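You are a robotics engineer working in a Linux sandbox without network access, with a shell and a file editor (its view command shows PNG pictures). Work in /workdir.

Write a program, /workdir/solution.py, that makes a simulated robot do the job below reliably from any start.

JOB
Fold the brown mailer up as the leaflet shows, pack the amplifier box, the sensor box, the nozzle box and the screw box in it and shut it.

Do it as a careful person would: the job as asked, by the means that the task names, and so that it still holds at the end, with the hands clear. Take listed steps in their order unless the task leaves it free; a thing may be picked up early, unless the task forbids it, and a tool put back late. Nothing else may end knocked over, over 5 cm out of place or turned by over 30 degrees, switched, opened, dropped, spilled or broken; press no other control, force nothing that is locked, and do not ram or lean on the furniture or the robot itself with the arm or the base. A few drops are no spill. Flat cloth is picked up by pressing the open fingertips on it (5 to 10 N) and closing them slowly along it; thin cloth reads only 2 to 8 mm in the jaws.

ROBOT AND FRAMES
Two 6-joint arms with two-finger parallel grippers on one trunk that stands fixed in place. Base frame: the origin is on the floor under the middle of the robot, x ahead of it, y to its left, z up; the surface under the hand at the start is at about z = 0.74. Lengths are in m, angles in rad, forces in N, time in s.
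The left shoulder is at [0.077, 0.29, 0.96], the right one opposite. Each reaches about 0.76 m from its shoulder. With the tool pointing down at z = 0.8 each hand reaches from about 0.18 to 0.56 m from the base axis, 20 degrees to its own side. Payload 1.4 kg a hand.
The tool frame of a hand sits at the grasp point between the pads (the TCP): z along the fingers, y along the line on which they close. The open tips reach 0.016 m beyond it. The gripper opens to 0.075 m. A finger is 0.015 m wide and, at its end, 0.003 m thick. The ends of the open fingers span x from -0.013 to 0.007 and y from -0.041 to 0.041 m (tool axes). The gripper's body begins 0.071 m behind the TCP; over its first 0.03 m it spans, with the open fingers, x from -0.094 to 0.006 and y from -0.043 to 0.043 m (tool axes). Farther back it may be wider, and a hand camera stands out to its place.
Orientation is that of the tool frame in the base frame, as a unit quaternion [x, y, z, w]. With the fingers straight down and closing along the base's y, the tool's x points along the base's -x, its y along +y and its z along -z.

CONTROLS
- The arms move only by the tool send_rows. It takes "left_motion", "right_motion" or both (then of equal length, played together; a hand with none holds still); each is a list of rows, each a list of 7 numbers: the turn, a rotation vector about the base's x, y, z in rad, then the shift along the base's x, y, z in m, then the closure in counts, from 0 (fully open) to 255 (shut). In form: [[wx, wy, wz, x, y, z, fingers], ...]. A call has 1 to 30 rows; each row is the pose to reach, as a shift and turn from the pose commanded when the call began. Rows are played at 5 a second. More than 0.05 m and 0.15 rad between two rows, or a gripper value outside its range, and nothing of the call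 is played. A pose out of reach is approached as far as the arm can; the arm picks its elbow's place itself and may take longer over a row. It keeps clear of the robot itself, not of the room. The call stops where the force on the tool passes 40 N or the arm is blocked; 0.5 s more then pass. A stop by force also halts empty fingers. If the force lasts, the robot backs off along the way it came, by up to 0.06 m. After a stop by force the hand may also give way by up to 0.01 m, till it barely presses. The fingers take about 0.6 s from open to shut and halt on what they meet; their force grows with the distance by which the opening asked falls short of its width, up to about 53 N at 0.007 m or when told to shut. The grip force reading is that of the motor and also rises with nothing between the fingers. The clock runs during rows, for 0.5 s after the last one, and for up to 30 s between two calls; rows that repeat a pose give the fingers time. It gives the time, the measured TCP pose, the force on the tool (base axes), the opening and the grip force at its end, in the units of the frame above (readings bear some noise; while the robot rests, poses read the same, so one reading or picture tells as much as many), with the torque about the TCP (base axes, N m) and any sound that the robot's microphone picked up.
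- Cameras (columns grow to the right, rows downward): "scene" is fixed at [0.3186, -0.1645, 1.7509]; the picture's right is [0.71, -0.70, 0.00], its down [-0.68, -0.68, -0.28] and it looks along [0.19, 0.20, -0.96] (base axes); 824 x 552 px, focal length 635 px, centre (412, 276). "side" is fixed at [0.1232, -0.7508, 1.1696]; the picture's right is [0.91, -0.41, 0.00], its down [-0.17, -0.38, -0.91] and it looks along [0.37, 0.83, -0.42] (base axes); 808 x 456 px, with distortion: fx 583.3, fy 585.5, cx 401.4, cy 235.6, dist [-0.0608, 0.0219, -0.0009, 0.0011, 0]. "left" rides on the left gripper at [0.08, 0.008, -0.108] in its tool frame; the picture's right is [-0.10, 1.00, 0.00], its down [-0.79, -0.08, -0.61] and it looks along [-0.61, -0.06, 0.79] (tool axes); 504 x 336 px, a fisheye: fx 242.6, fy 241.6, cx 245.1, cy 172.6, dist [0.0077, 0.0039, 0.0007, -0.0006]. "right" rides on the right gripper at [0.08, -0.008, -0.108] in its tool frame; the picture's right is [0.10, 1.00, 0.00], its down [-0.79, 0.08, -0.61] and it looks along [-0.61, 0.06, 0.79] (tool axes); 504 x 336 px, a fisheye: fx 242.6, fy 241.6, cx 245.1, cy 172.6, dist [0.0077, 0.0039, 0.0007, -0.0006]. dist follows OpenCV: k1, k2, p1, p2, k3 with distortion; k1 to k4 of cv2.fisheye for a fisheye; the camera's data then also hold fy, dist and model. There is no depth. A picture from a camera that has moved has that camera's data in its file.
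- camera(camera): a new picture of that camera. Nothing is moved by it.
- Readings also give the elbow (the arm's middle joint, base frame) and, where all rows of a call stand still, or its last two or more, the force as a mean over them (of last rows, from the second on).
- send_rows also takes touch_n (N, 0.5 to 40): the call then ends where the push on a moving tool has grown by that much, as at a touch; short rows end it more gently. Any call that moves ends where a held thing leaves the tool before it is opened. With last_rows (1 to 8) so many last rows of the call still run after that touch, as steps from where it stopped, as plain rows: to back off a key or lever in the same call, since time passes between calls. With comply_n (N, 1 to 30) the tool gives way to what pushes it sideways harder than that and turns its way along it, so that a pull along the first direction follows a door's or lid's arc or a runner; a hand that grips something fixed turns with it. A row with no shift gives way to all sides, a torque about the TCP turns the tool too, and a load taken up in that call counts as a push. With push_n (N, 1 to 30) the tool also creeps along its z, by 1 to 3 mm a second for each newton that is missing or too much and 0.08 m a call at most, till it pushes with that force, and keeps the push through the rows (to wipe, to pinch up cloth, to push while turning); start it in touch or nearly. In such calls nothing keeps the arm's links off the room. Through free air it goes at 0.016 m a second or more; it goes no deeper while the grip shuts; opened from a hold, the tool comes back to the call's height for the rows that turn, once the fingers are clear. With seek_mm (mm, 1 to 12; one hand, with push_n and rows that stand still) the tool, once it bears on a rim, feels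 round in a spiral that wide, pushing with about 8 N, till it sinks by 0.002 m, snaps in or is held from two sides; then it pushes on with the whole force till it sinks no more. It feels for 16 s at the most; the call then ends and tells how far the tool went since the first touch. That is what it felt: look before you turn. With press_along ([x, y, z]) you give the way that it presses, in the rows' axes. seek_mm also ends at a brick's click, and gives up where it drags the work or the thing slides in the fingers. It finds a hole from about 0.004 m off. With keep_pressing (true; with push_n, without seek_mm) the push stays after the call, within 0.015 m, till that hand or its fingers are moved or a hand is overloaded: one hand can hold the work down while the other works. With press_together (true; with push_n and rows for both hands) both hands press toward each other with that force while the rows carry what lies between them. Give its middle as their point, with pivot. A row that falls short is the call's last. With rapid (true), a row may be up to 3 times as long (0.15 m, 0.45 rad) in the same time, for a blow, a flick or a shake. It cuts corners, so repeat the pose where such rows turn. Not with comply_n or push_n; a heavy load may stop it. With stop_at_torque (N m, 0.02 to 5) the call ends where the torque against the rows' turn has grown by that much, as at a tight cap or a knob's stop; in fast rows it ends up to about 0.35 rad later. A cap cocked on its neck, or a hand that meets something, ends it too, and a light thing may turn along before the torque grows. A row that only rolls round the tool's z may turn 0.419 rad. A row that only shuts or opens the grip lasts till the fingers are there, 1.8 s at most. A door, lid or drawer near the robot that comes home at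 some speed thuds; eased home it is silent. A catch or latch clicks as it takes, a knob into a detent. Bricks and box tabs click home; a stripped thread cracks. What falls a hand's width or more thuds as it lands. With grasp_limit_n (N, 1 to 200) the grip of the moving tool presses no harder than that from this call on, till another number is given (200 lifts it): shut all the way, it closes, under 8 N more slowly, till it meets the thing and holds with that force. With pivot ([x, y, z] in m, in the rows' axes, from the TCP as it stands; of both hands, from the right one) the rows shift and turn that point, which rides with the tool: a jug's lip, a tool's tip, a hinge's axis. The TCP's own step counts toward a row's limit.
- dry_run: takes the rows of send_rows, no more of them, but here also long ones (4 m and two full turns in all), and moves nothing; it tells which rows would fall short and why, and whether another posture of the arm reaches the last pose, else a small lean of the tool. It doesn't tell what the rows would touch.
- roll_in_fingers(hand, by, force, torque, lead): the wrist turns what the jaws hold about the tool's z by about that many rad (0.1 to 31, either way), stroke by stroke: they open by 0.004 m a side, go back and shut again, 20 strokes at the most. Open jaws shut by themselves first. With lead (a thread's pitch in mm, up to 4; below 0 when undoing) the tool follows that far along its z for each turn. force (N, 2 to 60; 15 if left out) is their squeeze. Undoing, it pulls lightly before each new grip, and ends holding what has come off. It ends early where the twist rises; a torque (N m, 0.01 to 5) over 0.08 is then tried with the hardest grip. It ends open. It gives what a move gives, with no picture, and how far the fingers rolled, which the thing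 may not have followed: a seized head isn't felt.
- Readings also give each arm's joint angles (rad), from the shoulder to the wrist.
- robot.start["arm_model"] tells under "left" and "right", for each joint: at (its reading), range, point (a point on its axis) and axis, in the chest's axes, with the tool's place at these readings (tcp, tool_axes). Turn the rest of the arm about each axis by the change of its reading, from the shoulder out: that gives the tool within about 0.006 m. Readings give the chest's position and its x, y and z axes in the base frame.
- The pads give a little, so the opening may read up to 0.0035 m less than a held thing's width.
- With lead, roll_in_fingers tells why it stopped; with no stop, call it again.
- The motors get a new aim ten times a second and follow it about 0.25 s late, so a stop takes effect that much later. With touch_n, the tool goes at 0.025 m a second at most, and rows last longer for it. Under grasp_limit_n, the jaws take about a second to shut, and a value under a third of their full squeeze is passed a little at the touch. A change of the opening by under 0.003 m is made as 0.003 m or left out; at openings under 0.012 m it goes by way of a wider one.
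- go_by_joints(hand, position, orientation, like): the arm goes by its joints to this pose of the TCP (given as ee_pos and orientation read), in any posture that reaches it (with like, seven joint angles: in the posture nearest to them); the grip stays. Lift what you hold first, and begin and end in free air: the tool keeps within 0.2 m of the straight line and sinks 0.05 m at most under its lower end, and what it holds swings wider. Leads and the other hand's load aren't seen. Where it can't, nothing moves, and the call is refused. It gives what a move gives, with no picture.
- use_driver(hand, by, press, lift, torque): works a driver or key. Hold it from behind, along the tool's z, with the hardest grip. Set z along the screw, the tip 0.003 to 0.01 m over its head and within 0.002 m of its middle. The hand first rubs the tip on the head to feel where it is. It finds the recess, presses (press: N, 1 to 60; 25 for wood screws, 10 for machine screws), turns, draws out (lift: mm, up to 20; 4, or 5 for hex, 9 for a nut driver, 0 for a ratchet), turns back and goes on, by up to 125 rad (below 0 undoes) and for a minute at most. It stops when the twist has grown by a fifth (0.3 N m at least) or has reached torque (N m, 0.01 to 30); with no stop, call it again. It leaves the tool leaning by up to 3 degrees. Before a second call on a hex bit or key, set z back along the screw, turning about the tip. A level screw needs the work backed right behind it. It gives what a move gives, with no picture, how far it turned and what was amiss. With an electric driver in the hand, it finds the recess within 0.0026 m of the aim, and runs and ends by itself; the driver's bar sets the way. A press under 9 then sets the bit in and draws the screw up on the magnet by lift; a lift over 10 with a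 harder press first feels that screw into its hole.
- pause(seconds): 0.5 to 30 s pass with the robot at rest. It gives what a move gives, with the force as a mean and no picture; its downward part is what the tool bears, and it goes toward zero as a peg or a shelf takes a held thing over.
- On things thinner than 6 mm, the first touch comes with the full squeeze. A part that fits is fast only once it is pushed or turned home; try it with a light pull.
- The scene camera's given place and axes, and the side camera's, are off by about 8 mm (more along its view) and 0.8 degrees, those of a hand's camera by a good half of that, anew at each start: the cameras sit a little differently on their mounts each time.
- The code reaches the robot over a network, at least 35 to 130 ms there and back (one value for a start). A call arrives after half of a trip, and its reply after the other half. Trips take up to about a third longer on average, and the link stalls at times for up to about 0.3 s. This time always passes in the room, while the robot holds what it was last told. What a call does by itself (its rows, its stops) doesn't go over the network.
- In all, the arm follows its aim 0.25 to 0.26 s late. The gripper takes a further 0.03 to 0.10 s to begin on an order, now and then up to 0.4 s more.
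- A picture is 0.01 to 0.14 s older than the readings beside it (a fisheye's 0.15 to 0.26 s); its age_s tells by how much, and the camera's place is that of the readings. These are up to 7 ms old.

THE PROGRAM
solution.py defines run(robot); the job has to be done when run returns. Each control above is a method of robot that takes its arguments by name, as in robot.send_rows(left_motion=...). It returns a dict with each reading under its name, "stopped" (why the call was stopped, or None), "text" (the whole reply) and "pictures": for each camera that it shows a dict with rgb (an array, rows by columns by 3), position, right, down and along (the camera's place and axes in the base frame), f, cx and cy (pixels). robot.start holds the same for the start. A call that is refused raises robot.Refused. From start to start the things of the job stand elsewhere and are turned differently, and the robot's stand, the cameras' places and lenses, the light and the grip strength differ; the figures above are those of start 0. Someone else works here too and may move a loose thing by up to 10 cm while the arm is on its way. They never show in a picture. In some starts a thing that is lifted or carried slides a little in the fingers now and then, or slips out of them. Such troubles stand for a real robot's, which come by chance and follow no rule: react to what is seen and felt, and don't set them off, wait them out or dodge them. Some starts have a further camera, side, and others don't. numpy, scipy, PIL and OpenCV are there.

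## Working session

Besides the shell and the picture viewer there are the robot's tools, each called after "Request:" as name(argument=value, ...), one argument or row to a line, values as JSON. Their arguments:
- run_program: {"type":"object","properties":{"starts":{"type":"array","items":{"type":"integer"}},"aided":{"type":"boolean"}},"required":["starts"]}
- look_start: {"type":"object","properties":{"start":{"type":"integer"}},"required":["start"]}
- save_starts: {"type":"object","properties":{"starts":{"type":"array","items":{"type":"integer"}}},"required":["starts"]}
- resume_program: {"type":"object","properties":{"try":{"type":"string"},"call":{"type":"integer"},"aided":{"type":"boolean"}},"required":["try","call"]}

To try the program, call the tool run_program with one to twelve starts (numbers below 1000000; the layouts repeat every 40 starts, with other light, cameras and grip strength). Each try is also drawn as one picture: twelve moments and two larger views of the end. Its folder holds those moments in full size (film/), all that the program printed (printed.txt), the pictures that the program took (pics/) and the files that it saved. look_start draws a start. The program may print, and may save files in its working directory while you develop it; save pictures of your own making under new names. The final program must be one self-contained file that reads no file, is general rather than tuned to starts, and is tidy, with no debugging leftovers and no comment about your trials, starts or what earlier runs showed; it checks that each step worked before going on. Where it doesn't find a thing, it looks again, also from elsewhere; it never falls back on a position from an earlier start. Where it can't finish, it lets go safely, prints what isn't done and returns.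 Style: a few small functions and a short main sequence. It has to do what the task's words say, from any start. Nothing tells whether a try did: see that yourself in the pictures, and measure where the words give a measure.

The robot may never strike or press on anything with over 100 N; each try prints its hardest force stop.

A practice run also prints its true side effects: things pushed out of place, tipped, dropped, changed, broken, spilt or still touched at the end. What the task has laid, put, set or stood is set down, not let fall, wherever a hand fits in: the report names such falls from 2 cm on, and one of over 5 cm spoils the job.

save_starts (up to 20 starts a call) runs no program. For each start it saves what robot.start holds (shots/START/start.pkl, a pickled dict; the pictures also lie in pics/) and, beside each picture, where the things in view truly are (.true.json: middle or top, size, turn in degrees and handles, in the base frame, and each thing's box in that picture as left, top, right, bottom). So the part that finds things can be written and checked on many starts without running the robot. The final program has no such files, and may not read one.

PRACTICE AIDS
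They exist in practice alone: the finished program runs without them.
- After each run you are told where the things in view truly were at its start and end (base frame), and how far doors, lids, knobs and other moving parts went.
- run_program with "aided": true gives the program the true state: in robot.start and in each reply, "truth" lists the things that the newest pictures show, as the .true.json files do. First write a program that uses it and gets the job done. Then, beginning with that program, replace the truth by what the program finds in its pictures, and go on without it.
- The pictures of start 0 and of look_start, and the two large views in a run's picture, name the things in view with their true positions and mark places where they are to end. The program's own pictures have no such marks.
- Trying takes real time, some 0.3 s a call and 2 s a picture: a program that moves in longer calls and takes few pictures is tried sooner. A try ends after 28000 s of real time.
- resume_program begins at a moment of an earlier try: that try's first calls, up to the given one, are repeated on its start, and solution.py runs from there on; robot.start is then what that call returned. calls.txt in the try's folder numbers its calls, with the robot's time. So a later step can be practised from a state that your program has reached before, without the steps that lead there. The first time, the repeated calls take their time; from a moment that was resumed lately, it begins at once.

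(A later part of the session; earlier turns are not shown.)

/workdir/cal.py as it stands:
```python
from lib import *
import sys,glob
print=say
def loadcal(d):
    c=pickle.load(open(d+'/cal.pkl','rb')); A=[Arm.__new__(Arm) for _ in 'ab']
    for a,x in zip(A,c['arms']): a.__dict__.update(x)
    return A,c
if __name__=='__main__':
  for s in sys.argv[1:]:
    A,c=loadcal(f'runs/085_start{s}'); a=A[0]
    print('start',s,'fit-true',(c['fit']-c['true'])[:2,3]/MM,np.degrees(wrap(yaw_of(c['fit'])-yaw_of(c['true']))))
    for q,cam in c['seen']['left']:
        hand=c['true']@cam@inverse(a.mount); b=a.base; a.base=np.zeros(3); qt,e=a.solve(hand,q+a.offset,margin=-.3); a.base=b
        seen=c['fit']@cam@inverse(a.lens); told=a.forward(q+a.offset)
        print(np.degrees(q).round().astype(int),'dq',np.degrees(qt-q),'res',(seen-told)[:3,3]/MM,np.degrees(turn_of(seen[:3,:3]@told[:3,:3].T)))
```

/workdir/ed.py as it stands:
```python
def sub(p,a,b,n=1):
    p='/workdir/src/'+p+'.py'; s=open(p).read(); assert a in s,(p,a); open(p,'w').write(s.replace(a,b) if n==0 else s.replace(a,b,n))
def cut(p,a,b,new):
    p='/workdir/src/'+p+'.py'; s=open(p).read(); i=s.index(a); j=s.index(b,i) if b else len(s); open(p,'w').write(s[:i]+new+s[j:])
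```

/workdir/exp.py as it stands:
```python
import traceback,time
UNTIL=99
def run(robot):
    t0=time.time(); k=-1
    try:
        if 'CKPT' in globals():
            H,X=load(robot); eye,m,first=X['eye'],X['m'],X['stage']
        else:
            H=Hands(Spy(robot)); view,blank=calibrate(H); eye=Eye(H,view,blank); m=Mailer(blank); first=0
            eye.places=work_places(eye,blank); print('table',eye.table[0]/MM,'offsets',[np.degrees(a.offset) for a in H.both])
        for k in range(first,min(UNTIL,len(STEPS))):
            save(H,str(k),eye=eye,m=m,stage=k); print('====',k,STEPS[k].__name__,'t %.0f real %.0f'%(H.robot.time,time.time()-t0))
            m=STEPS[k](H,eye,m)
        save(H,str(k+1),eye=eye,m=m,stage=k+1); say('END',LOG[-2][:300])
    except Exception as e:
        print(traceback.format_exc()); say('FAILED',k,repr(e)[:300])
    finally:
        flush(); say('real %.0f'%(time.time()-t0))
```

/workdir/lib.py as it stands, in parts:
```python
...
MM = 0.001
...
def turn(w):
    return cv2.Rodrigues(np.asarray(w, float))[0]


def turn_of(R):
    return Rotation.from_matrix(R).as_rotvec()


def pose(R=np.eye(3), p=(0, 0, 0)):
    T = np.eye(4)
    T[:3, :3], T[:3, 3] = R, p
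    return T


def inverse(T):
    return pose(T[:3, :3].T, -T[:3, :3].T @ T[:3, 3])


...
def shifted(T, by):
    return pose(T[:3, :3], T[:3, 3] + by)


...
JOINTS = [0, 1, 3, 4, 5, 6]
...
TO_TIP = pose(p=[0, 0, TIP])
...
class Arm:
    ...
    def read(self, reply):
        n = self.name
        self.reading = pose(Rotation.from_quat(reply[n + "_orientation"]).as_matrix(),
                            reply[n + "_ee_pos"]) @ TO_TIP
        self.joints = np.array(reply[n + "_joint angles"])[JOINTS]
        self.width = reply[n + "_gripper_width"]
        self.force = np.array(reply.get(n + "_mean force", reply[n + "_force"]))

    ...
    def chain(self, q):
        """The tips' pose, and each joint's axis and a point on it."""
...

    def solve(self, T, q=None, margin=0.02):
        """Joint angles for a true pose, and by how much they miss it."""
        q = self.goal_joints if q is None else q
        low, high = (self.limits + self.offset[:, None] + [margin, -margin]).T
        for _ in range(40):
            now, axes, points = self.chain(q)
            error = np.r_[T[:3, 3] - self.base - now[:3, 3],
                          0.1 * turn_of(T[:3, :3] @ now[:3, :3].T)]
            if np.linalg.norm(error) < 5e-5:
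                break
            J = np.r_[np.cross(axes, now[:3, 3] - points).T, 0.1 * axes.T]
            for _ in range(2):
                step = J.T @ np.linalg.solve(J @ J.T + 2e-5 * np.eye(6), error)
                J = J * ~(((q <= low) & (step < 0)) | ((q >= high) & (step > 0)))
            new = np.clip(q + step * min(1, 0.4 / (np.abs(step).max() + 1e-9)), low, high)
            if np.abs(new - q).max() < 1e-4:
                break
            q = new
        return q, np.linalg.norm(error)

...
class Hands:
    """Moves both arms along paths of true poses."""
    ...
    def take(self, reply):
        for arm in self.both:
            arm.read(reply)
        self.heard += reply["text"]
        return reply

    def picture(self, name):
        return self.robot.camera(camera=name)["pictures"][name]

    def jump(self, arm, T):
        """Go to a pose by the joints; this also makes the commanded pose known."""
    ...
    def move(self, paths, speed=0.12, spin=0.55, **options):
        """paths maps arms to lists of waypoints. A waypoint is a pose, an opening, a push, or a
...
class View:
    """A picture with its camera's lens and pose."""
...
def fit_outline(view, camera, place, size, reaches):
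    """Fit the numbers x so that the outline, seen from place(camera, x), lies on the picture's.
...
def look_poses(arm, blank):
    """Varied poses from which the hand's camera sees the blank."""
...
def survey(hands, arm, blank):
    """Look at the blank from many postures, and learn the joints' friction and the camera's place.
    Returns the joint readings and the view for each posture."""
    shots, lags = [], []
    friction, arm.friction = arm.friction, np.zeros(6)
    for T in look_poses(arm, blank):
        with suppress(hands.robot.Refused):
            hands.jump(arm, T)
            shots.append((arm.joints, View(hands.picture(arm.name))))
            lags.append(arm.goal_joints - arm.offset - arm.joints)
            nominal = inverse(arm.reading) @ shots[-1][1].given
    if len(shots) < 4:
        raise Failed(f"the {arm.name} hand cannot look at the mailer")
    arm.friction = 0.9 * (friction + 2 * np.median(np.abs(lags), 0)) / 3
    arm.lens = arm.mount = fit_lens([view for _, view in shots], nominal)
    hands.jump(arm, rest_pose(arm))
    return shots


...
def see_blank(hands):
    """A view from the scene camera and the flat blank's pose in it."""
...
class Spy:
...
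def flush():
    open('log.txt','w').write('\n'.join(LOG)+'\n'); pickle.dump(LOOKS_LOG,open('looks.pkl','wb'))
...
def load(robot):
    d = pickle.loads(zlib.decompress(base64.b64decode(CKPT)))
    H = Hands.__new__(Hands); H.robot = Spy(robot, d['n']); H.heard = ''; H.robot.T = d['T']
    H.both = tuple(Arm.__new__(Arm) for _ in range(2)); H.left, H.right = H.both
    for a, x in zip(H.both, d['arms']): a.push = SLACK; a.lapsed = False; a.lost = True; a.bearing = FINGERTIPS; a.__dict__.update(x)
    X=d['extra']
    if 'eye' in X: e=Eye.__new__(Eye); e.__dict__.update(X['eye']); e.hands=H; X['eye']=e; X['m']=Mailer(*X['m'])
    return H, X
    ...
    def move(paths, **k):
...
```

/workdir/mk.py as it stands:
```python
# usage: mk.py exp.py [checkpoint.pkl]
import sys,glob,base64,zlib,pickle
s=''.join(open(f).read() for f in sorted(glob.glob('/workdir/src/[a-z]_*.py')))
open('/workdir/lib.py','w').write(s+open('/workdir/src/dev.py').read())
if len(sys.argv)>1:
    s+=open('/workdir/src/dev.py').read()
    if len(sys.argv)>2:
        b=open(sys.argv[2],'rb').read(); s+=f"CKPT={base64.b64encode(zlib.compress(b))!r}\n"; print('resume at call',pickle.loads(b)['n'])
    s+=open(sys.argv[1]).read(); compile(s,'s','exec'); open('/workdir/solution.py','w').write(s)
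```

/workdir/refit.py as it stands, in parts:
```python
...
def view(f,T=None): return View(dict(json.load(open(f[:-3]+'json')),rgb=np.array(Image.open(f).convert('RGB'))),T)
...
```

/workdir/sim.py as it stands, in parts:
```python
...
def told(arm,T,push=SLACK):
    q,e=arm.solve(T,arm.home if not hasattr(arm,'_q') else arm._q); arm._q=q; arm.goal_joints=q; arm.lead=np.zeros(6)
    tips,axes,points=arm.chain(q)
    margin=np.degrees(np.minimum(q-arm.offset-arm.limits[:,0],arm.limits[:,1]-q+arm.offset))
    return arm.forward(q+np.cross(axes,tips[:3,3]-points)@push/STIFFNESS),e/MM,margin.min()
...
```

```bash
cd /workdir; cat > t4.py <<'E'
from cal import *
for s,name in ((0,'left'),(0,'right'),(5,'left'),(3,'left'),(4,'left')):
    A,c=loadcal(f'runs/085_start{s}'); a=A[name=='right']; print(s,name)
    for q,cam in c['seen'][name]:
        hand=c['true']@cam@inverse(a.mount); told,ax,pt=a.chain(q)
        tcp=lambda T:(T@inverse(TO_TIP))[:3,3]
        w=turn_of(hand[:3,:3]@told[:3,:3].T)
        print(np.degrees(q).round().astype(int),'dp',(tcp(hand)-tcp(told))/MM,'w',np.degrees(w),'in wrist axes',np.degrees(np.linalg.solve(ax[3:].T,w)),'z',told[:3,2])
E
python3 t4.py; grep -n "go_by_joints\|camera" runs/085_start0/calls.txt | sed -n 1,24p | cut -c1-150
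```

```text
0 left
[-15  44  88  66  43  51] dp [-2.8  5.2 -2.9] w [ 0.1 -1.1  2.1] in wrist axes [-3.3 -0.9  2.9] z [-0.  -0.8 -0.6]
[-16  44 105  57  34  30] dp [-2.2  3.7 -2.5] w [ 0.5 -0.9  1.3] in wrist axes [-2.9 -0.4  2.3] z [-0.  -0.9 -0.5]
[ -4  28 141 -20  42  95] dp [-3.7  5.4  8. ] w [-1.9 -1.1  1.6] in wrist axes [-3.6 -0.9  3.6] z [ 0.4 -0.7 -0.6]
[ 28  21 163 -54  64 110] dp [-6.3  2.6 13.8] w [-3.3 -0.4  1. ] in wrist axes [-3.2 -1.   3. ] z [ 0.4 -0.7 -0.6]
[ 51  28  93  35  98 100] dp [-5.2 -7.9  5.3] w [-3.9 -0.9  2.9] in wrist axes [-3.1 -0.4  3.4] z [ 0.4 -0.2 -0.9]
[ 42  57  50  56 103  96] dp [-1.8 -9.3  5.5] w [-3.9 -2.6  3.2] in wrist axes [-3.8 -0.2  3.5] z [ 0.4 -0.  -0.9]
[ 32  68  32  84  95 107] dp [ 10.3 -11.2  13.9] w [-3.2 -6.   3.7] in wrist axes [-6.5  0.3  3.7] z [-0.   0.1 -1. ]
[ 63  48  56  66 107  17] dp [-23.6  12.1 -28.2] w [0.4 0.8 3.6] in wrist axes [1.8 0.1 3.8] z [ 0.3 -0.  -0.9]
[ 38  29 101  31 106 -54] dp [-8.3 -3.  -0.3] w [-3.6 -2.9  3.2] in wrist axes [-3.6  0.1  3.5] z [ 0.4  0.  -0.9]
[ 23  47  68  80  71 -69] dp [-3.9 -0.  -4.9] w [ 0.  -3.2  3.5] in wrist axes [-4.2  0.4  4. ] z [-0.4 -0.2 -0.9]
[ 11  34  84  48  37 -27] dp [-7.9 -0.6  3.1] w [-0.2 -0.6  1.8] in wrist axes [-3.   0.4  3. ] z [-0.  -0.8 -0.6]
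[ 23  39  83  39  87 -17] dp [-4.6 -2.5  2.7] w [-2.6 -2.4  3.2] in wrist axes [-3.4 -0.4  3.5] z [ 0.3 -0.2 -0.9]
[ 15  47  47  81  99 -16] dp [-2.8 -2.9 -1.2] w [-1.8 -4.   3.6] in wrist axes [-3.8 -0.5  3.7] z [ 0.1  0.1 -1. ]
[ 15 -32 154   9  79 -44] dp [-6.5  1.3  7.8] w [-3.4 -1.9  2.1] in wrist axes [-3.4 -0.3  3.6] z [ 0.7 -0.4 -0.6]
0 right
[-21  49  81  72  45  44] dp [ 0.5  3.2 -3. ] w [-0.2  2.7 -0.1] in wrist axes [2.  1.  0.7] z [ 0.   0.8 -0.7]
[-22  48  98  68  38  21] dp [ 1.5  6.2 -2.2] w [0.1 3.  0.5] in wrist axes [2.6 1.1 0.3] z [-0.   0.9 -0.5]
[-12  28 137  -8  38  84] dp [ 4.3  2.7 -6.8] w [-0.2  3.1 -1.5] in wrist axes [1.6 1.4 1.7] z [ 0.4  0.7 -0.6]
[ 17  19 166 -50  56 102] dp [ 7.  -1.5 -9.5] w [-1.5  2.2 -1.7] in wrist axes [2.2 1.8 0.7] z [ 0.4  0.7 -0.6]
[ 48  22 102  32  97  97] dp [ 6.1 -5.4 -8.5] w [-2.9  0.2 -1.6] in wrist axes [2.4 2.3 0.7] z [ 0.4  0.2 -0.9]
[ 39  48  67  47 102  92] dp [ 2.4 -5.5 -6.6] w [-3.   0.4 -1.2] in wrist axes [2.3 2.4 0.5] z [ 0.4  0.  -0.9]
[ 30  64  38  80  95 105] dp [ -2.6 -10.  -10.4] w [-3.5  1.5 -0.5] in wrist axes [3.1 2.3 0.6] z [ 0.  -0.1 -1. ]
[ 61  39  71  60 107  15] dp [9.8 1.9 4. ] w [-1.3 -1.6 -1.1] in wrist axes [0.6 2.2 0.8] z [ 0.3  0.  -0.9]
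[ 33  24 108  28 104 -59] dp [ 2.2 -8.8 -4.1] w [-2.1  0.9 -1.4] in wrist axes [2.1 1.7 0.9] z [ 0.4 -0.  -0.9]
[ 20  48  66  81  72 -72] dp [ 1.4 -5.1 -0.3] w [-2.2  1.1 -0.4] in wrist axes [1.5 1.5 0.9] z [-0.3  0.2 -0.9]
[  5  35  82  57  36 -36] dp [-0.2 -3.3 -5.1] w [-1.6  2.5 -0.8] in wrist axes [1.7 1.5 1.1] z [-0.   0.8 -0.6]
[ 18  36  87  37  85 -22] dp [ 0.1 -5.8 -3.8] w [-1.4  1.5 -1.3] in wrist axes [1.8 1.2 0.9] z [ 0.3  0.2 -0.9]
[ 12  48  46  82  99 -19] dp [-0.6 -2.6 -1.1] w [-1.3  1.3 -0.9] in wrist axes [1.7 1.1 0.9] z [ 0.1 -0.1 -1. ]
[  1 -34 154  14  69 -54] dp [ 0.3 -1.4 -9.6] w [-0.   2.4 -1.4] in wrist axes [2.  1.  1.1] z [ 0.7  0.4 -0.7]
5 left
[-28  33 123  20  36  59] dp [-7.7  7.6  5.3] w [ 1.  -5.3  0. ] in wrist axes [-5.4 -1.5  0.3] z [ 0.4 -0.7 -0.6]
[ -9  13 163 -23  40  74] dp [-7.3  1.4  9.5] w [-0.7 -4.7 -1. ] in wrist axes [-4.2 -1.8 -0.4] z [ 0.4 -0.7 -0.6]
[ 37  11 119  27  92  86] dp [ -4.2 -11.2   8.2] w [-3.  -2.7 -1.3] in wrist axes [-4.  -1.3 -0.9] z [ 0.3 -0.2 -0.9]
[30 37 88 38 99 83] dp [-4.2 -8.7  6.6] w [-2.6 -2.5 -0.8] in wrist axes [-3.6 -1.2 -0.4] z [ 0.3 -0.  -0.9]
[24 62 41 78 95 99] dp [  3.9 -11.1  11.9] w [-2.9 -4.7 -0.6] in wrist axes [-5.5 -0.7 -0.6] z [ 0.   0.1 -1. ]
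[ 54  22 100  46 105   8] dp [-20.    6.4 -16.7] w [-0.1  1.1 -0.5] in wrist axes [ 0.5 -1.  -0.3] z [ 0.3 -0.  -0.9]
[ 21  16 119  22  99 -71] dp [-4.2 -2.8  4.6] w [-2.5 -3.  -0.1] in wrist axes [-3.6 -1.2  0.4] z [ 0.4  0.  -0.9]
[  9  43  75  81  75 -84] dp [-1.  -4.1 -5.3] w [-2.6 -4.8  0.3] in wrist axes [-5.1 -1.8 -0.3] z [-0.4 -0.2 -0.9]
[ -7  40  74  76  36 -57] dp [-5.   4.  -6.1] w [ 0.2 -5.  -0.3] in wrist axes [-4.5 -0.4 -0.6] z [-0.  -0.8 -0.6]
[  6  34  93  36  82 -33] dp [-4.3 -0.4  3.2] w [-2.3 -3.2 -1.2] in wrist axes [-3.3 -2.2 -0.6] z [ 0.3 -0.2 -0.9]
[  4  48  46  80  98 -27] dp [-0.7 -1.3  2.2] w [-2.3 -4.7 -0.8] in wrist axes [-4.9 -2.  -0.7] z [ 0.1  0.1 -1. ]
[-27 -25 148  23  51 -79] dp [-5.1  4.1  9. ] w [-0.  -4.3 -0.6] in wrist axes [-4.2 -1.9  0.7] z [ 0.7 -0.4 -0.7]
3 left
[-30  45  89  76  49  33] dp [10.6  5.7  7.1] w [-3.8  2.8  5. ] in wrist axes [ 1.4 -4.1  4.5] z [ 0.  -0.8 -0.7]
[-33  45 104  74  45   7] dp [16.9  3.1  9.9] w [-3.4  3.7  4.7] in wrist axes [ 2.1 -3.8  4. ] z [-0.  -0.9 -0.5]
[-25  25 142   7  36  64] dp [9.5 5.5 5.3] w [-5.4  3.   2.9] in wrist axes [ 0.5 -3.3  5.6] z [ 0.4 -0.7 -0.6]
[ 49   9 121  28  98  98] dp [ 3.7  9.  -8.7] w [-0.4  4.2  3.2] in wrist axes [ 3.  -2.   4.4] z [ 0.4 -0.2 -0.9]
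[ 39  32  95  36 102  92] dp [ 2.5  8.7 -6.9] w [-1.2  3.3  3.6] in wrist axes [ 2.7 -1.8  4.4] z [ 0.3 -0.  -0.9]
[ 33  58  50  74  94 107] dp [ 2.9  9.3 -3.2] w [-0.6  2.4  4.3] in wrist axes [ 2.1 -2.   4.3] z [ 0.   0.1 -1. ]
[ 65  25  95  52 107  19] dp [ 3.1  8.5 -5.6] w [0.5 3.3 4.5] in wrist axes [ 3.3 -2.1  5.1] z [ 0.3  0.  -0.9]
[ 32  10 127  22 103 -61] dp [ -2.9   9.8 -11.3] w [-1.6  3.7  3.8] in wrist axes [ 3.4 -1.7  4.9] z [ 0.4  0.  -0.9]
[ 17  33  92  72  73 -76] dp [-2.1  4.4  1.3] w [-0.2  3.3  5. ] in wrist axes [ 1.7 -2.6  4.7] z [-0.4 -0.2 -0.9]
[ -1  25  97  60  36 -48] dp [1.1 5.3 4.3] w [-2.1  5.2  3.1] in wrist axes [ 1.1 -2.1  5.1] z [-0.  -0.8 -0.6]
[ 14  24 108  30  84 -26] dp [-4.6  5.6 -5.2] w [-3.   4.3  3.6] in wrist axes [ 3.  -2.6  4.6] z [ 0.3 -0.2 -0.9]
[ 13  36  67  73  99 -19] dp [-3.8  3.2 -3.2] w [-2.6  2.7  4.3] in wrist axes [ 2.8 -2.8  4.6] z [ 0.1  0.1 -1. ]
[-21 -48 156  36  54 -74] dp [-2.2 -5.4 -7.8] w [-5.5  3.4  2. ] in wrist axes [ 2.3 -2.   4.9] z [ 0.7 -0.4 -0.7]
4 left
[-28  32 125  19  36  59] dp [-4.2  8.3  4.7] w [-0.4 -3.2  1.2] in wrist axes [-4.5 -1.8  2.3] z [ 0.4 -0.7 -0.6]
[ -9  12 164 -23  40  74] dp [-3.6  4.9  6.6] w [-1.4 -2.5  0.3] in wrist axes [-3.5 -1.5  1.6] z [ 0.4 -0.7 -0.6]
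[ 38  10 120  27  93  87] dp [-3.4 -7.3  5.3] w [-2.8 -1.5  0.4] in wrist axes [-2.9 -1.1  0.9] z [ 0.3 -0.2 -0.9]
[ 30  35  90  37 100  84] dp [-3.8 -5.1  3.4] w [-2.6 -1.7  0.8] in wrist axes [-2.6 -1.1  1.2] z [ 0.3 -0.  -0.9]
[25 59 46 75 95 99] dp [-1.1 -4.6  2.2] w [-1.7 -2.8  1.2] in wrist axes [-3.2 -0.3  1.2] z [ 0.   0.1 -1. ]
[ 55  21 101  48 106   9] dp [-9.6 -5.2 -4.9] w [-2.8  0.1  1.5] in wrist axes [-1.7 -1.4  1.9] z [ 0.3  0.  -0.9]
[ 21  15 121  21  99 -70] dp [-4.7 -0.9  2.4] w [-2.5 -2.2  1.2] in wrist axes [-2.7 -1.   1.7] z [ 0.4  0.  -0.9]
[  9  42  78  80  75 -83] dp [-2.  -0.4 -4.1] w [-1.4 -3.2  2.2] in wrist axes [-3.9 -1.5  1.8] z [-0.4 -0.2 -0.9]
[ -7  39  78  75  36 -57] dp [-5.3  4.2 -1.6] w [-0.6 -2.6  1.2] in wrist axes [-3.9 -1.1  1.7] z [-0.  -0.8 -0.6]
[  7  33  95  35  82 -32] dp [-4.4  0.1  2.6] w [-2.3 -2.3  0.9] in wrist axes [-2.7 -1.6  1.4] z [ 0.3 -0.2 -0.9]
[  6  50  42  83  98 -25] dp [-2.  -0.8  3.3] w [-2.5 -4.2  1.2] in wrist axes [-4.3 -1.9  1.4] z [ 0.1  0.1 -1. ]
[-28 -27 148  26  50 -80] dp [-5.3  3.7  6.7] w [-1.2 -2.4  0.6] in wrist axes [-3.  -1.5  2.2] z [ 0.7 -0.4 -0.6]
1:1 1.5 s go_by_joints
2:2 3.1 s go_by_joints
3:3 3.2 s camera
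4:4 10.5 s go_by_joints
5:5 10.6 s camera
6:6 11.8 s go_by_joints
7:7 12.0 s camera
8:8 13.7 s go_by_joints
9:9 13.8 s camera
10:10 15.5 s go_by_joints
11:11 15.7 s camera
12:12 17.4 s go_by_joints
13:13 17.6 s camera
14:14 19.0 s go_by_joints
15:15 19.1 s camera
16:16 20.2 s go_by_joints
17:17 20.4 s camera
18:18 22.2 s go_by_joints
19:19 22.3 s camera
20:20 23.7 s go_by_joints
21:21 23.8 s camera
22:22 25.0 s go_by_joints
23:23 25.1 s camera
24:24 26.2 s go_by_joints
```

```bash
cd /workdir; cat > t5.py <<'E'
from cal import *
from refit import view
for s,name in ((0,'left'),(0,'right')):
    A,c=loadcal(f'runs/085_start{s}'); a=A[name=='right']; print(s,name)
    fs=sorted(glob.glob(f'runs/085_start{s}/pics/*_{name}.png'))[1:]
    N=None
    for (q,cam),f in zip(c['seen'][name],fs):
        v=view(f); n=inverse(a.chain(q)[0])@v.given
        if N is None: N=n
        print(f[-12:],np.degrees(q).round().astype(int),(n-N)[:3,3]/MM,np.degrees(turn_of(n[:3,:3]@N[:3,:3].T)),v.data.get('age_s'))
E
python3 t5.py; cat refit.py | head -12; ls runs/085_start0/pics | head -20; cat runs/085_start0/pics/017_left.json | tr -d ' \n' | cut -c1-700
```

```text
0 left
006_left.png [-15  44  88  66  43  51] [0. 0. 0.] [0. 0. 0.] 0.19
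008_left.png [-16  44 105  57  34  30] [ 0.9  0.7 -1.1] [-0.1  0.3 -0.2] 0.194
010_left.png [ -4  28 141 -20  42  95] [ 0.4  0.6 -1.3] [-0.2  0.1 -0.2] 0.221
013_left.png [ 28  21 163 -54  64 110] [ 0.6  0.4 -1.7] [-0.1  0.2 -0.1] 0.195
015_left.png [ 51  28  93  35  98 100] [ 0.7  0.4 -1.4] [-0.1  0.2 -0.1] 0.195
017_left.png [ 42  57  50  56 103  96] [-0.8 -1.6 -2.7] [ 0.3  0.2 -0.4] 0.216
019_left.png [ 32  68  32  84  95 107] [0.2 1.  2.1] [-0.8 -0.  -0.1] 0.206
022_left.png [ 63  48  56  66 107  17] [ 1.   1.3 -1.8] [-0.  -0.3 -0.4] 0.203
024_left.png [ 38  29 101  31 106 -54] [ 1.3  0.5 -0.5] [-0.2  0.3 -0.1] 0.217
026_left.png [ 23  47  68  80  71 -69] [ 2.4  0.3 -1.1] [-0.1  0.1 -0.3] 0.22
028_left.png [ 11  34  84  48  37 -27] [ 1.1  0.8 -1.5] [-0.2  0.1 -0.2] 0.221
031_left.png [ 23  39  83  39  87 -17] [ 0.7  1.  -0.9] [-0.1  0.1 -0.1] 0.197
033_left.png [ 15  47  47  81  99 -16] [ 0.8  1.3 -0.8] [-0.1  0.1 -0.2] 0.211
035_left.png [ 15 -32 154   9  79 -44] [ 1.2  0.7 -0.9] [-0.   0.2 -0.1] 0.192
0 right
39_right.png [-21  49  81  72  45  44] [0. 0. 0.] [0. 0. 0.] 0.204
41_right.png [-22  48  98  68  38  21] [0.8 0.6 0.1] [-0.  -0.1 -0.2] 0.204
43_right.png [-12  28 137  -8  38  84] [-0.1 -0.  -0.1] [ 0.  -0.1  0.3] 0.211
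46_right.png [ 17  19 166 -50  56 102] [ 0.6 -1.  -0.4] [ 0.2 -0.1  0. ] 0.205
48_right.png [ 48  22 102  32  97  97] [-0.2  0.5  0. ] [-0.  -0.1  0. ] 0.225
50_right.png [ 39  48  67  47 102  92] [ 0.9 -0.   0.7] [ 0.1 -0.1 -0. ] 0.195
52_right.png [ 30  64  38  80  95 105] [ 0.5 -0.4  2.2] [ 0.3 -0.2 -0.1] 0.219
55_right.png [ 61  39  71  60 107  15] [2.3 1.1 0.7] [ 0.   0.2 -0.2] 0.209
57_right.png [ 33  24 108  28 104 -59] [1.4 1.2 0.6] [-0.1  0.  -0.1] 0.219
59_right.png [ 20  48  66  81  72 -72] [0.7 0.8 0.4] [ 0. -0. -0.] 0.2
61_right.png [  5  35  82  57  36 -36] [1.7 0.3 0.2] [-0. -0.  0.] 0.203
64_right.png [ 18  36  87  37  85 -22] [0.7 1.  0.7] [ 0.2 -0.2 -0. ] 0.217
66_right.png [ 12  48  46  82  99 -19] [1.  0.5 0.7] [ 0.1 -0.1  0. ] 0.221
68_right.png [  1 -34 154  14  69 -54] [ 0.8  1.1 -0.1] [ 0.  -0.1 -0. ] 0.194
# usage: refit.py RUNDIR [call numbers]: refit the logged looks, draw v/m.png
from lib import *
import sys,json,glob,geo,time
from PIL import Image
def setup(d):
    ck=pickle.load(open(sorted(glob.glob(d+'/ck_*.pkl'))[0],'rb'))
    class H: both=tuple(Arm.__new__(Arm) for _ in 'ab')
    for a,x in zip(H.both,ck['arms']): a.__dict__.update(x)
    e=Eye.__new__(Eye); e.__dict__.update(ck['extra']['eye']); e.hands=H
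    return e
def pic(d,k,cam='scene',n=None):
    return None
000_left.json
000_left.png
000_right.json
000_right.png
000_scene.json
000_scene.png
000_side.json
000_side.png
003_scene.json
003_scene.png
006_left.json
006_left.png
008_left.json
008_left.png
010_left.json
010_left.png
013_left.json
013_left.png
015_left.json
015_left.png
{"position":[0.3909,-0.1441,0.9438],"right":[-0.71,0.6388,-0.2964],"down":[0.2528,0.624,0.7394],"along":[0.6573,0.45,-0.6045],"f":242.6,"cx":245.1,"cy":172.6,"fy":241.6,"dist":[0.0077,0.0039,0.0007,-0.0006],"model":"fisheye","age_s":0.216}
```

```bash
cd /workdir; cat > e1.py <<'E'
def run(robot):
    H=Hands(Spy(robot)); _,blank=see_blank(H); a=H.left; a.friction=np.zeros(6)
    P=list(look_poses(a,blank)); out=[]
    def shot(label):
        v=H.picture('left'); out.append((label,H.robot.time,a.joints,a.reading,v))
    def wait(label):
        shot(label)
        for s in (0.5,1,3):
            H.take(H.robot.pause(seconds=s)); shot(label+' +%g'%s)
    H.jump(a,P[4]); shot('4'); H.jump(a,P[5]); wait('5')
    H.jump(a,P[6]); wait('6'); H.jump(a,P[7]); wait('7')
    H.jump(a,P[8]); shot('8'); H.jump(a,P[7]); wait('8>7')
    H.move({a:[P[6]]},speed=0.2,spin=0.7); wait('7>6 rows')
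    H.move({a:[P[7]]},speed=0.2,spin=0.7); wait('6>7 rows')
    H.jump(a,P[11]); shot('11'); H.jump(a,P[12]); wait('12'); H.jump(a,P[13]); wait('13')
    pickle.dump(out,open('out.pkl','wb')); flush()
E
python3 mk.py e1.py
```

```text
(no output)
```

Request:
run_program(
  starts=[0],
  aided=true,
)

```text
start 0: the program ran to its end; ended at 79 s after 73 calls; force stops 0; side effects: none; picture: runs/086_start0/film.png
truly, at the start (base frame, m): brown mailer middle [0.438, 0.002, 0.741], turned -85.0 degrees; amplifier box middle [0.579, 0.292, 0.749], turned 9.0 degrees; brown mailer inside top [0.442, 0.002, 0.743], turned -85.0 degrees; sensor box middle [0.473, 0.335, 0.749], turned 78.0 degrees; nozzle box middle [0.476, -0.351, 0.749], turned 4.0 degrees; screw box middle [0.606, -0.188, 0.749], turned -160.0 degrees; brown mailer left front ear middle [0.346, 0.107, 0.741], turned to -0.0 degrees (shut 90.0, open 0.0); brown mailer left wall top middle [0.423, 0.156, 0.741], turned to 0.0 degrees (shut 90.0, open 0.0); brown mailer left outer wall middle [0.426, 0.124, 0.741], turned to -0.0 degrees (shut 90.0, open 0.0); brown mailer left inner wall middle [0.42, 0.187, 0.741], turned to 0.0 degrees (shut 90.0, open 0.0); brown mailer right front ear middle [0.367, -0.119, 0.741], turned to -0.0 degrees (shut 90.0, open 0.0); brown mailer front wall middle [0.355, -0.006, 0.741], turned to 0.0 degrees (shut 90.0, open 0.0); brown mailer right outer wall middle [0.449, -0.12, 0.741], turned to -0.0 degrees (shut 90.0, open 0.0); brown mailer right wall top middle [0.452, -0.153, 0.741], turned to 0.0 degrees (shut 90.0, open 0.0); brown mailer right inner wall middle [0.455, -0.184, 0.741], turned to 0.0 degrees (shut 90.0, open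 0.0); brown mailer left back ear middle [0.508, 0.122, 0.741], turned to 0.0 degrees (shut 90.0, open 0.0)
truly, at the end (base frame, m): brown mailer middle [0.438, 0.002, 0.741], turned -85.0 degrees; amplifier box middle [0.579, 0.292, 0.749], turned 9.0 degrees; brown mailer inside top [0.442, 0.002, 0.743], turned -85.0 degrees; sensor box middle [0.473, 0.335, 0.749], turned 78.0 degrees; nozzle box middle [0.476, -0.351, 0.749], turned 4.0 degrees; screw box middle [0.606, -0.188, 0.749], turned -160.0 degrees; brown mailer left inner wall middle [0.42, 0.187, 0.741], turned to 0.0 degrees (shut 90.0, open 0.0); brown mailer left front ear middle [0.346, 0.107, 0.741], turned to -0.0 degrees (shut 90.0, open 0.0); brown mailer left wall top middle [0.423, 0.156, 0.741], turned to 0.0 degrees (shut 90.0, open 0.0); brown mailer left outer wall middle [0.426, 0.124, 0.741], turned to -0.0 degrees (shut 90.0, open 0.0); brown mailer left back ear middle [0.508, 0.122, 0.741], turned to 0.0 degrees (shut 90.0, open 0.0); brown mailer front wall middle [0.355, -0.006, 0.741], turned to 0.0 degrees (shut 90.0, open 0.0); brown mailer left lid wing middle [0.592, 0.12, 0.741], turned to 0.0 degrees (shut 90.0, open 0.0); brown mailer back wall middle [0.52, 0.009, 0.741], turned to -0.0 degrees (shut 90.0, open 0.0); brown mailer right front ear middle [0.367, -0.119, 0.741], turned to -0.0 degrees (shut 90.0, open 0.0); brown mailer lid middle [0.601, 0.017, 0.741], turned to -0.0 degrees (shut 90.0, open 0.0)
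truly, parts that move: brown mailer left front ear turns from 90 (shut) to 0 (open) degrees: -0 at the start, -0 to -0 on the way, -0 at the end; brown mailer left wall top turns from 90 (shut) to 0 (open) degrees: 0 at the start, 0 to 0 on the way, 0 at the end; brown mailer left outer wall turns from 90 (shut) to 0 (open) degrees: -0 at the start, -0 to -0 on the way, -0 at the end; brown mailer left inner wall turns from 90 (shut) to 0 (open) degrees: 0 at the start, 0 to 0 on the way, 0 at the end; brown mailer right front ear turns from 90 (shut) to 0 (open) degrees: -0 at the start, -0 to -0 on the way, -0 at the end; brown mailer front wall turns from 90 (shut) to 0 (open) degrees: 0 at the start, 0 to 0 on the way, 0 at the end; brown mailer right outer wall turns from 90 (shut) to 0 (open) degrees: -0 at the start, -0 to -0 on the way, -0 at the end; brown mailer right wall top turns from 90 (shut) to 0 (open) degrees: 0 at the start, 0 to 0 on the way, 0 at the end
```

```bash
cd /workdir; cat > t6.py <<'E'
from cal import *
A,c=loadcal('runs/085_start0'); a=A[0]
off=np.radians([.2,-.4,.4,-3.8,-.3,3.6]); base=MM*np.array([-13.2,6,-1.6])
lens=inverse(pose(turn(np.radians([.1,-.4,.1])),MM*np.array([-1.5,1.3,-.1])))@a.mount
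for label,t,q,reading,d in pickle.load(open('runs/086_start0/out.pkl','rb')):
    v=View(d); told=shifted(a.chain(q+off)[0],base)
    cam=inverse(c['true'])@told@lens
    cam,_=fit_outline(v,cam,slide,3,(30,18)); cam,ag=fit_outline(v,cam,nudge,6,(14,8,4,3,2)); cam,ag=fit_outline(v,cam,nudge,6,(14,8,4,3,2))
    hand=c['true']@cam@inverse(lens)
    print('%-14s %.1f'%(label,t),ag,np.degrees(q).round().astype(int),(hand-told)[:3,3]/MM,np.degrees(turn_of(hand[:3,:3]@told[:3,:3].T)),'read',reading[:3,3]/MM)
E
python3 t6.py
```

```text
4              5.4 250 [52 28 92 36 99 99] [-1.9  0.1 -3.6] [ 1.1 -0.  -0.3] read [356.7 -98.1 881.9]
5              6.9 219 [ 42  56  50  56 103  96] [ 0.  -0.1 -2.4] [ 0.7 -0.3  0.1] read [483.  -85.3 843.4]
5 +0.5         8.1 214 [ 42  57  50  56 103  96] [-1.4  0.7 -3.6] [ 0.8 -0.1 -0. ] read [484.  -85.9 844.6]
5 +1           9.8 215 [ 42  57  50  56 103  96] [-1.4  0.9 -3.9] [ 0.8 -0.1  0.1] read [483.9 -85.8 844.3]
5 +3           13.5 219 [ 42  57  50  56 103  96] [-1.4  0.9 -4.3] [ 0.9 -0.   0.1] read [483.7 -85.6 843.8]
6              14.7 177 [ 32  68  33  83  94 107] [ 9.9 -3.9 14. ] [-0.4 -3.1  0.3] read [477.6   3.7 813.7]
6 +0.5         15.9 169 [ 32  68  34  83  95 107] [-3.8  3.2 -2.6] [ 1.1 -0.3  0.2] read [476.8   4.8 812.2]
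6 +1           17.8 169 [ 32  68  34  83  95 107] [-3.9  3.3 -2.6] [ 1.1 -0.3  0.2] read [476.7   4.8 812.3]
6 +3           21.5 172 [ 32  68  34  83  95 107] [-3.6  4.2 -2.3] [ 1.1 -0.3  0.3] read [476.5   4.8 812.3]
7              23.0 218 [ 63  48  56  66 107  17] [-11.1  21.6 -26.9] [ 4.6  1.9 -0. ] read [ 309.4 -104.2  878.4]
7 +0.5         24.2 231 [ 63  48  56  66 107  17] [-0.7  1.  -5.2] [ 0.9 -0.1  0. ] read [ 308.3 -103.   881.9]
7 +1           26.0 226 [ 63  48  56  66 107  17] [-0.3  0.3 -3.5] [ 0.7 -0.2  0. ] read [ 308.4 -103.1  882. ]
7 +3           29.7 225 [ 63  48  56  66 107  17] [-0.3  0.4 -4. ] [ 0.7 -0.1  0. ] read [ 308.5 -103.3  882.2]
8              31.2 226 [ 38  29 100  31 106 -54] [ 0.1 -1.4 -0.4] [ 0.1 -0.1 -0.1] read [450.6 100.8 846.9]
8>7            32.6 228 [ 63  48  56  67 107  17] [-0.7  0.5 -3.4] [ 0.7 -0.1 -0.2] read [ 308.8 -101.2  882.7]
8>7 +0.5       33.9 227 [ 63  48  56  67 107  17] [ 0.3  0.3 -4.4] [ 0.8 -0.1  0.1] read [ 308.5 -101.7  883.1]
8>7 +1         35.6 230 [ 63  48  56  67 107  17] [ 0.3  0.3 -4.4] [ 0.8 -0.1  0.1] read [ 308.5 -101.8  883.1]
8>7 +3         39.4 230 [ 63  48  55  67 107  17] [ 0.2  0.7 -3.7] [ 0.7 -0.1  0.1] read [ 308.4 -101.8  883. ]
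7>6 rows       43.2 171 [ 33  66  34  82  95 107] [-5.5  1.6 -2.7] [ 1.1 -0.4 -0.2] read [477.8  -1.1 824.7]
7>6 rows +0.5  44.4 171 [ 33  66  35  82  94 107] [-5.   1.9 -2.7] [ 1.2 -0.4  0.1] read [477.9  -0.6 824.7]
7>6 rows +1    46.1 173 [ 33  66  35  82  94 107] [-4.9  2.  -2.8] [ 1.1 -0.4  0.1] read [478.1  -0.4 824.4]
7>6 rows +3    49.9 174 [ 33  66  35  82  94 107] [-5.   2.2 -2.9] [ 1.2 -0.4  0. ] read [478.1  -0.3 824.3]
6>7 rows       53.6 229 [ 63  50  54  68 107  17] [ 1.6  1.5 -5.6] [0.9 0.  0.3] read [308.5 -98.4 872.1]
6>7 rows +0.5  54.9 231 [ 63  50  54  68 107  17] [ 1.7  1.  -4.2] [ 0.8 -0.1  0.3] read [308.4 -98.4 871.7]
6>7 rows +1    56.6 227 [ 63  50  54  68 107  17] [ 1.6  1.2 -4. ] [ 0.7 -0.1  0.3] read [308.4 -98.4 871.8]
6>7 rows +3    60.3 232 [ 63  50  54  68 107  17] [ 1.6  1.  -4.8] [ 0.8 -0.1  0.3] read [308.3 -98.4 872. ]
11             61.7 186 [ 23  41  81  39  88 -16] [2.2 5.7 0.9] [ 0.3 -0.1  0.7] read [500.5 123.  824.2]
12             63.0 256 [ 15  47  48  81  99 -16] [0.1 0.4 1.8] [-0.4 -0.3 -0.1] read [493.3 226.6 927. ]
12 +0.5        64.2 257 [ 15  47  48  81  99 -16] [-0.8 -0.   1.1] [-0.2 -0.1  0. ] read [493.7 227.  927.4]
12 +1          66.0 252 [ 15  47  48  81  99 -16] [-0.9 -0.2  1.1] [-0.1 -0.1  0. ] read [493.7 227.1 927.3]
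12 +3          69.7 254 [ 15  47  48  81  99 -16] [-0.7 -0.2  1.4] [-0.1 -0.2  0. ] read [493.  227.5 926.5]
13             71.8 291 [ 15 -32 154   9  79 -44] [1.6 1.6 2.8] [-0.   0.1  0.1] read [342.3 221.  911.8]
13 +0.5        73.0 292 [ 15 -32 154   9  79 -44] [1.  1.6 2.5] [-0.1  0.   0. ] read [342.  220.8 911.5]
13 +1          74.8 288 [ 15 -32 154   9  79 -44] [0.8 1.4 2.3] [-0.1  0.   0. ] read [341.9 220.8 911.4]
13 +3          78.5 289 [ 15 -32 154   9  79 -44] [0.4 1.5 2.2] [-0.  0.  0.] read [341.8 220.7 911.1]
```

```bash
cd /workdir
python3 - <<'E'
from ed import *
sub('b_arm','''        self.joints = np.array(reply[n + "_joint angles"])[JOINTS]
''','''        self.joints = self.invert(self.reading, np.array(reply[n + "_joint angles"])[JOINTS], -np.inf, np.inf)[0]
''')
sub('b_arm','''    def solve(self, T, q=None, margin=0.02):
        """Joint angles for a true pose, and by how much they miss it."""
        q = self.goal_joints if q is None else q
        low, high = (self.limits + self.offset[:, None] + [margin, -margin]).T
        for _ in range(40):
            now, axes, points = self.chain(q)
            error = np.r_[T[:3, 3] - self.base - now[:3, 3],
                          0.1 * turn_of(T[:3, :3] @ now[:3, :3].T)]
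''','''    def solve(self, T, q=None, margin=0.02):
        """Joint angles for a true pose, and by how much they miss it."""
        low, high = (self.limits + self.offset[:, None] + [margin, -margin]).T
        return self.invert(shifted(T, -self.base), self.goal_joints if q is None else q, low, high)

    def invert(self, T, q, low, high):
        for _ in range(40):
            now, axes, points = self.chain(q)
            error = np.r_[T[:3, 3] - now[:3, 3], 0.1 * turn_of(T[:3, :3] @ now[:3, :3].T)]
''')
sub('b_arm','''    def picture(self, name):
''','''    def pause(self, seconds=0.5):
        self.take(self.robot.pause(seconds=seconds))

    def picture(self, name):
''')
sub('d_calib','''            hands.jump(arm, T)
            shots.append''','''            hands.jump(arm, T)
            hands.pause()
            shots.append''')
E
grep -n "pause" src/*.py | head; sed -i 's/^UNTIL=.*/UNTIL=0/' exp.py; python3 mk.py exp.py
```

```text
src/b_arm.py:128:    def pause(self, seconds=0.5):
src/b_arm.py:129:        self.take(self.robot.pause(seconds=seconds))
src/d_calib.py:71:            hands.pause()
src/g_fold.py:124:    hands.robot.pause(seconds=20)
src/g_fold.py:170:    hands.robot.pause(seconds=10)
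src/h_sides.py:43:    hands.robot.pause(seconds=15)
src/j_close.py:107:    hands.robot.pause(seconds=20)
```

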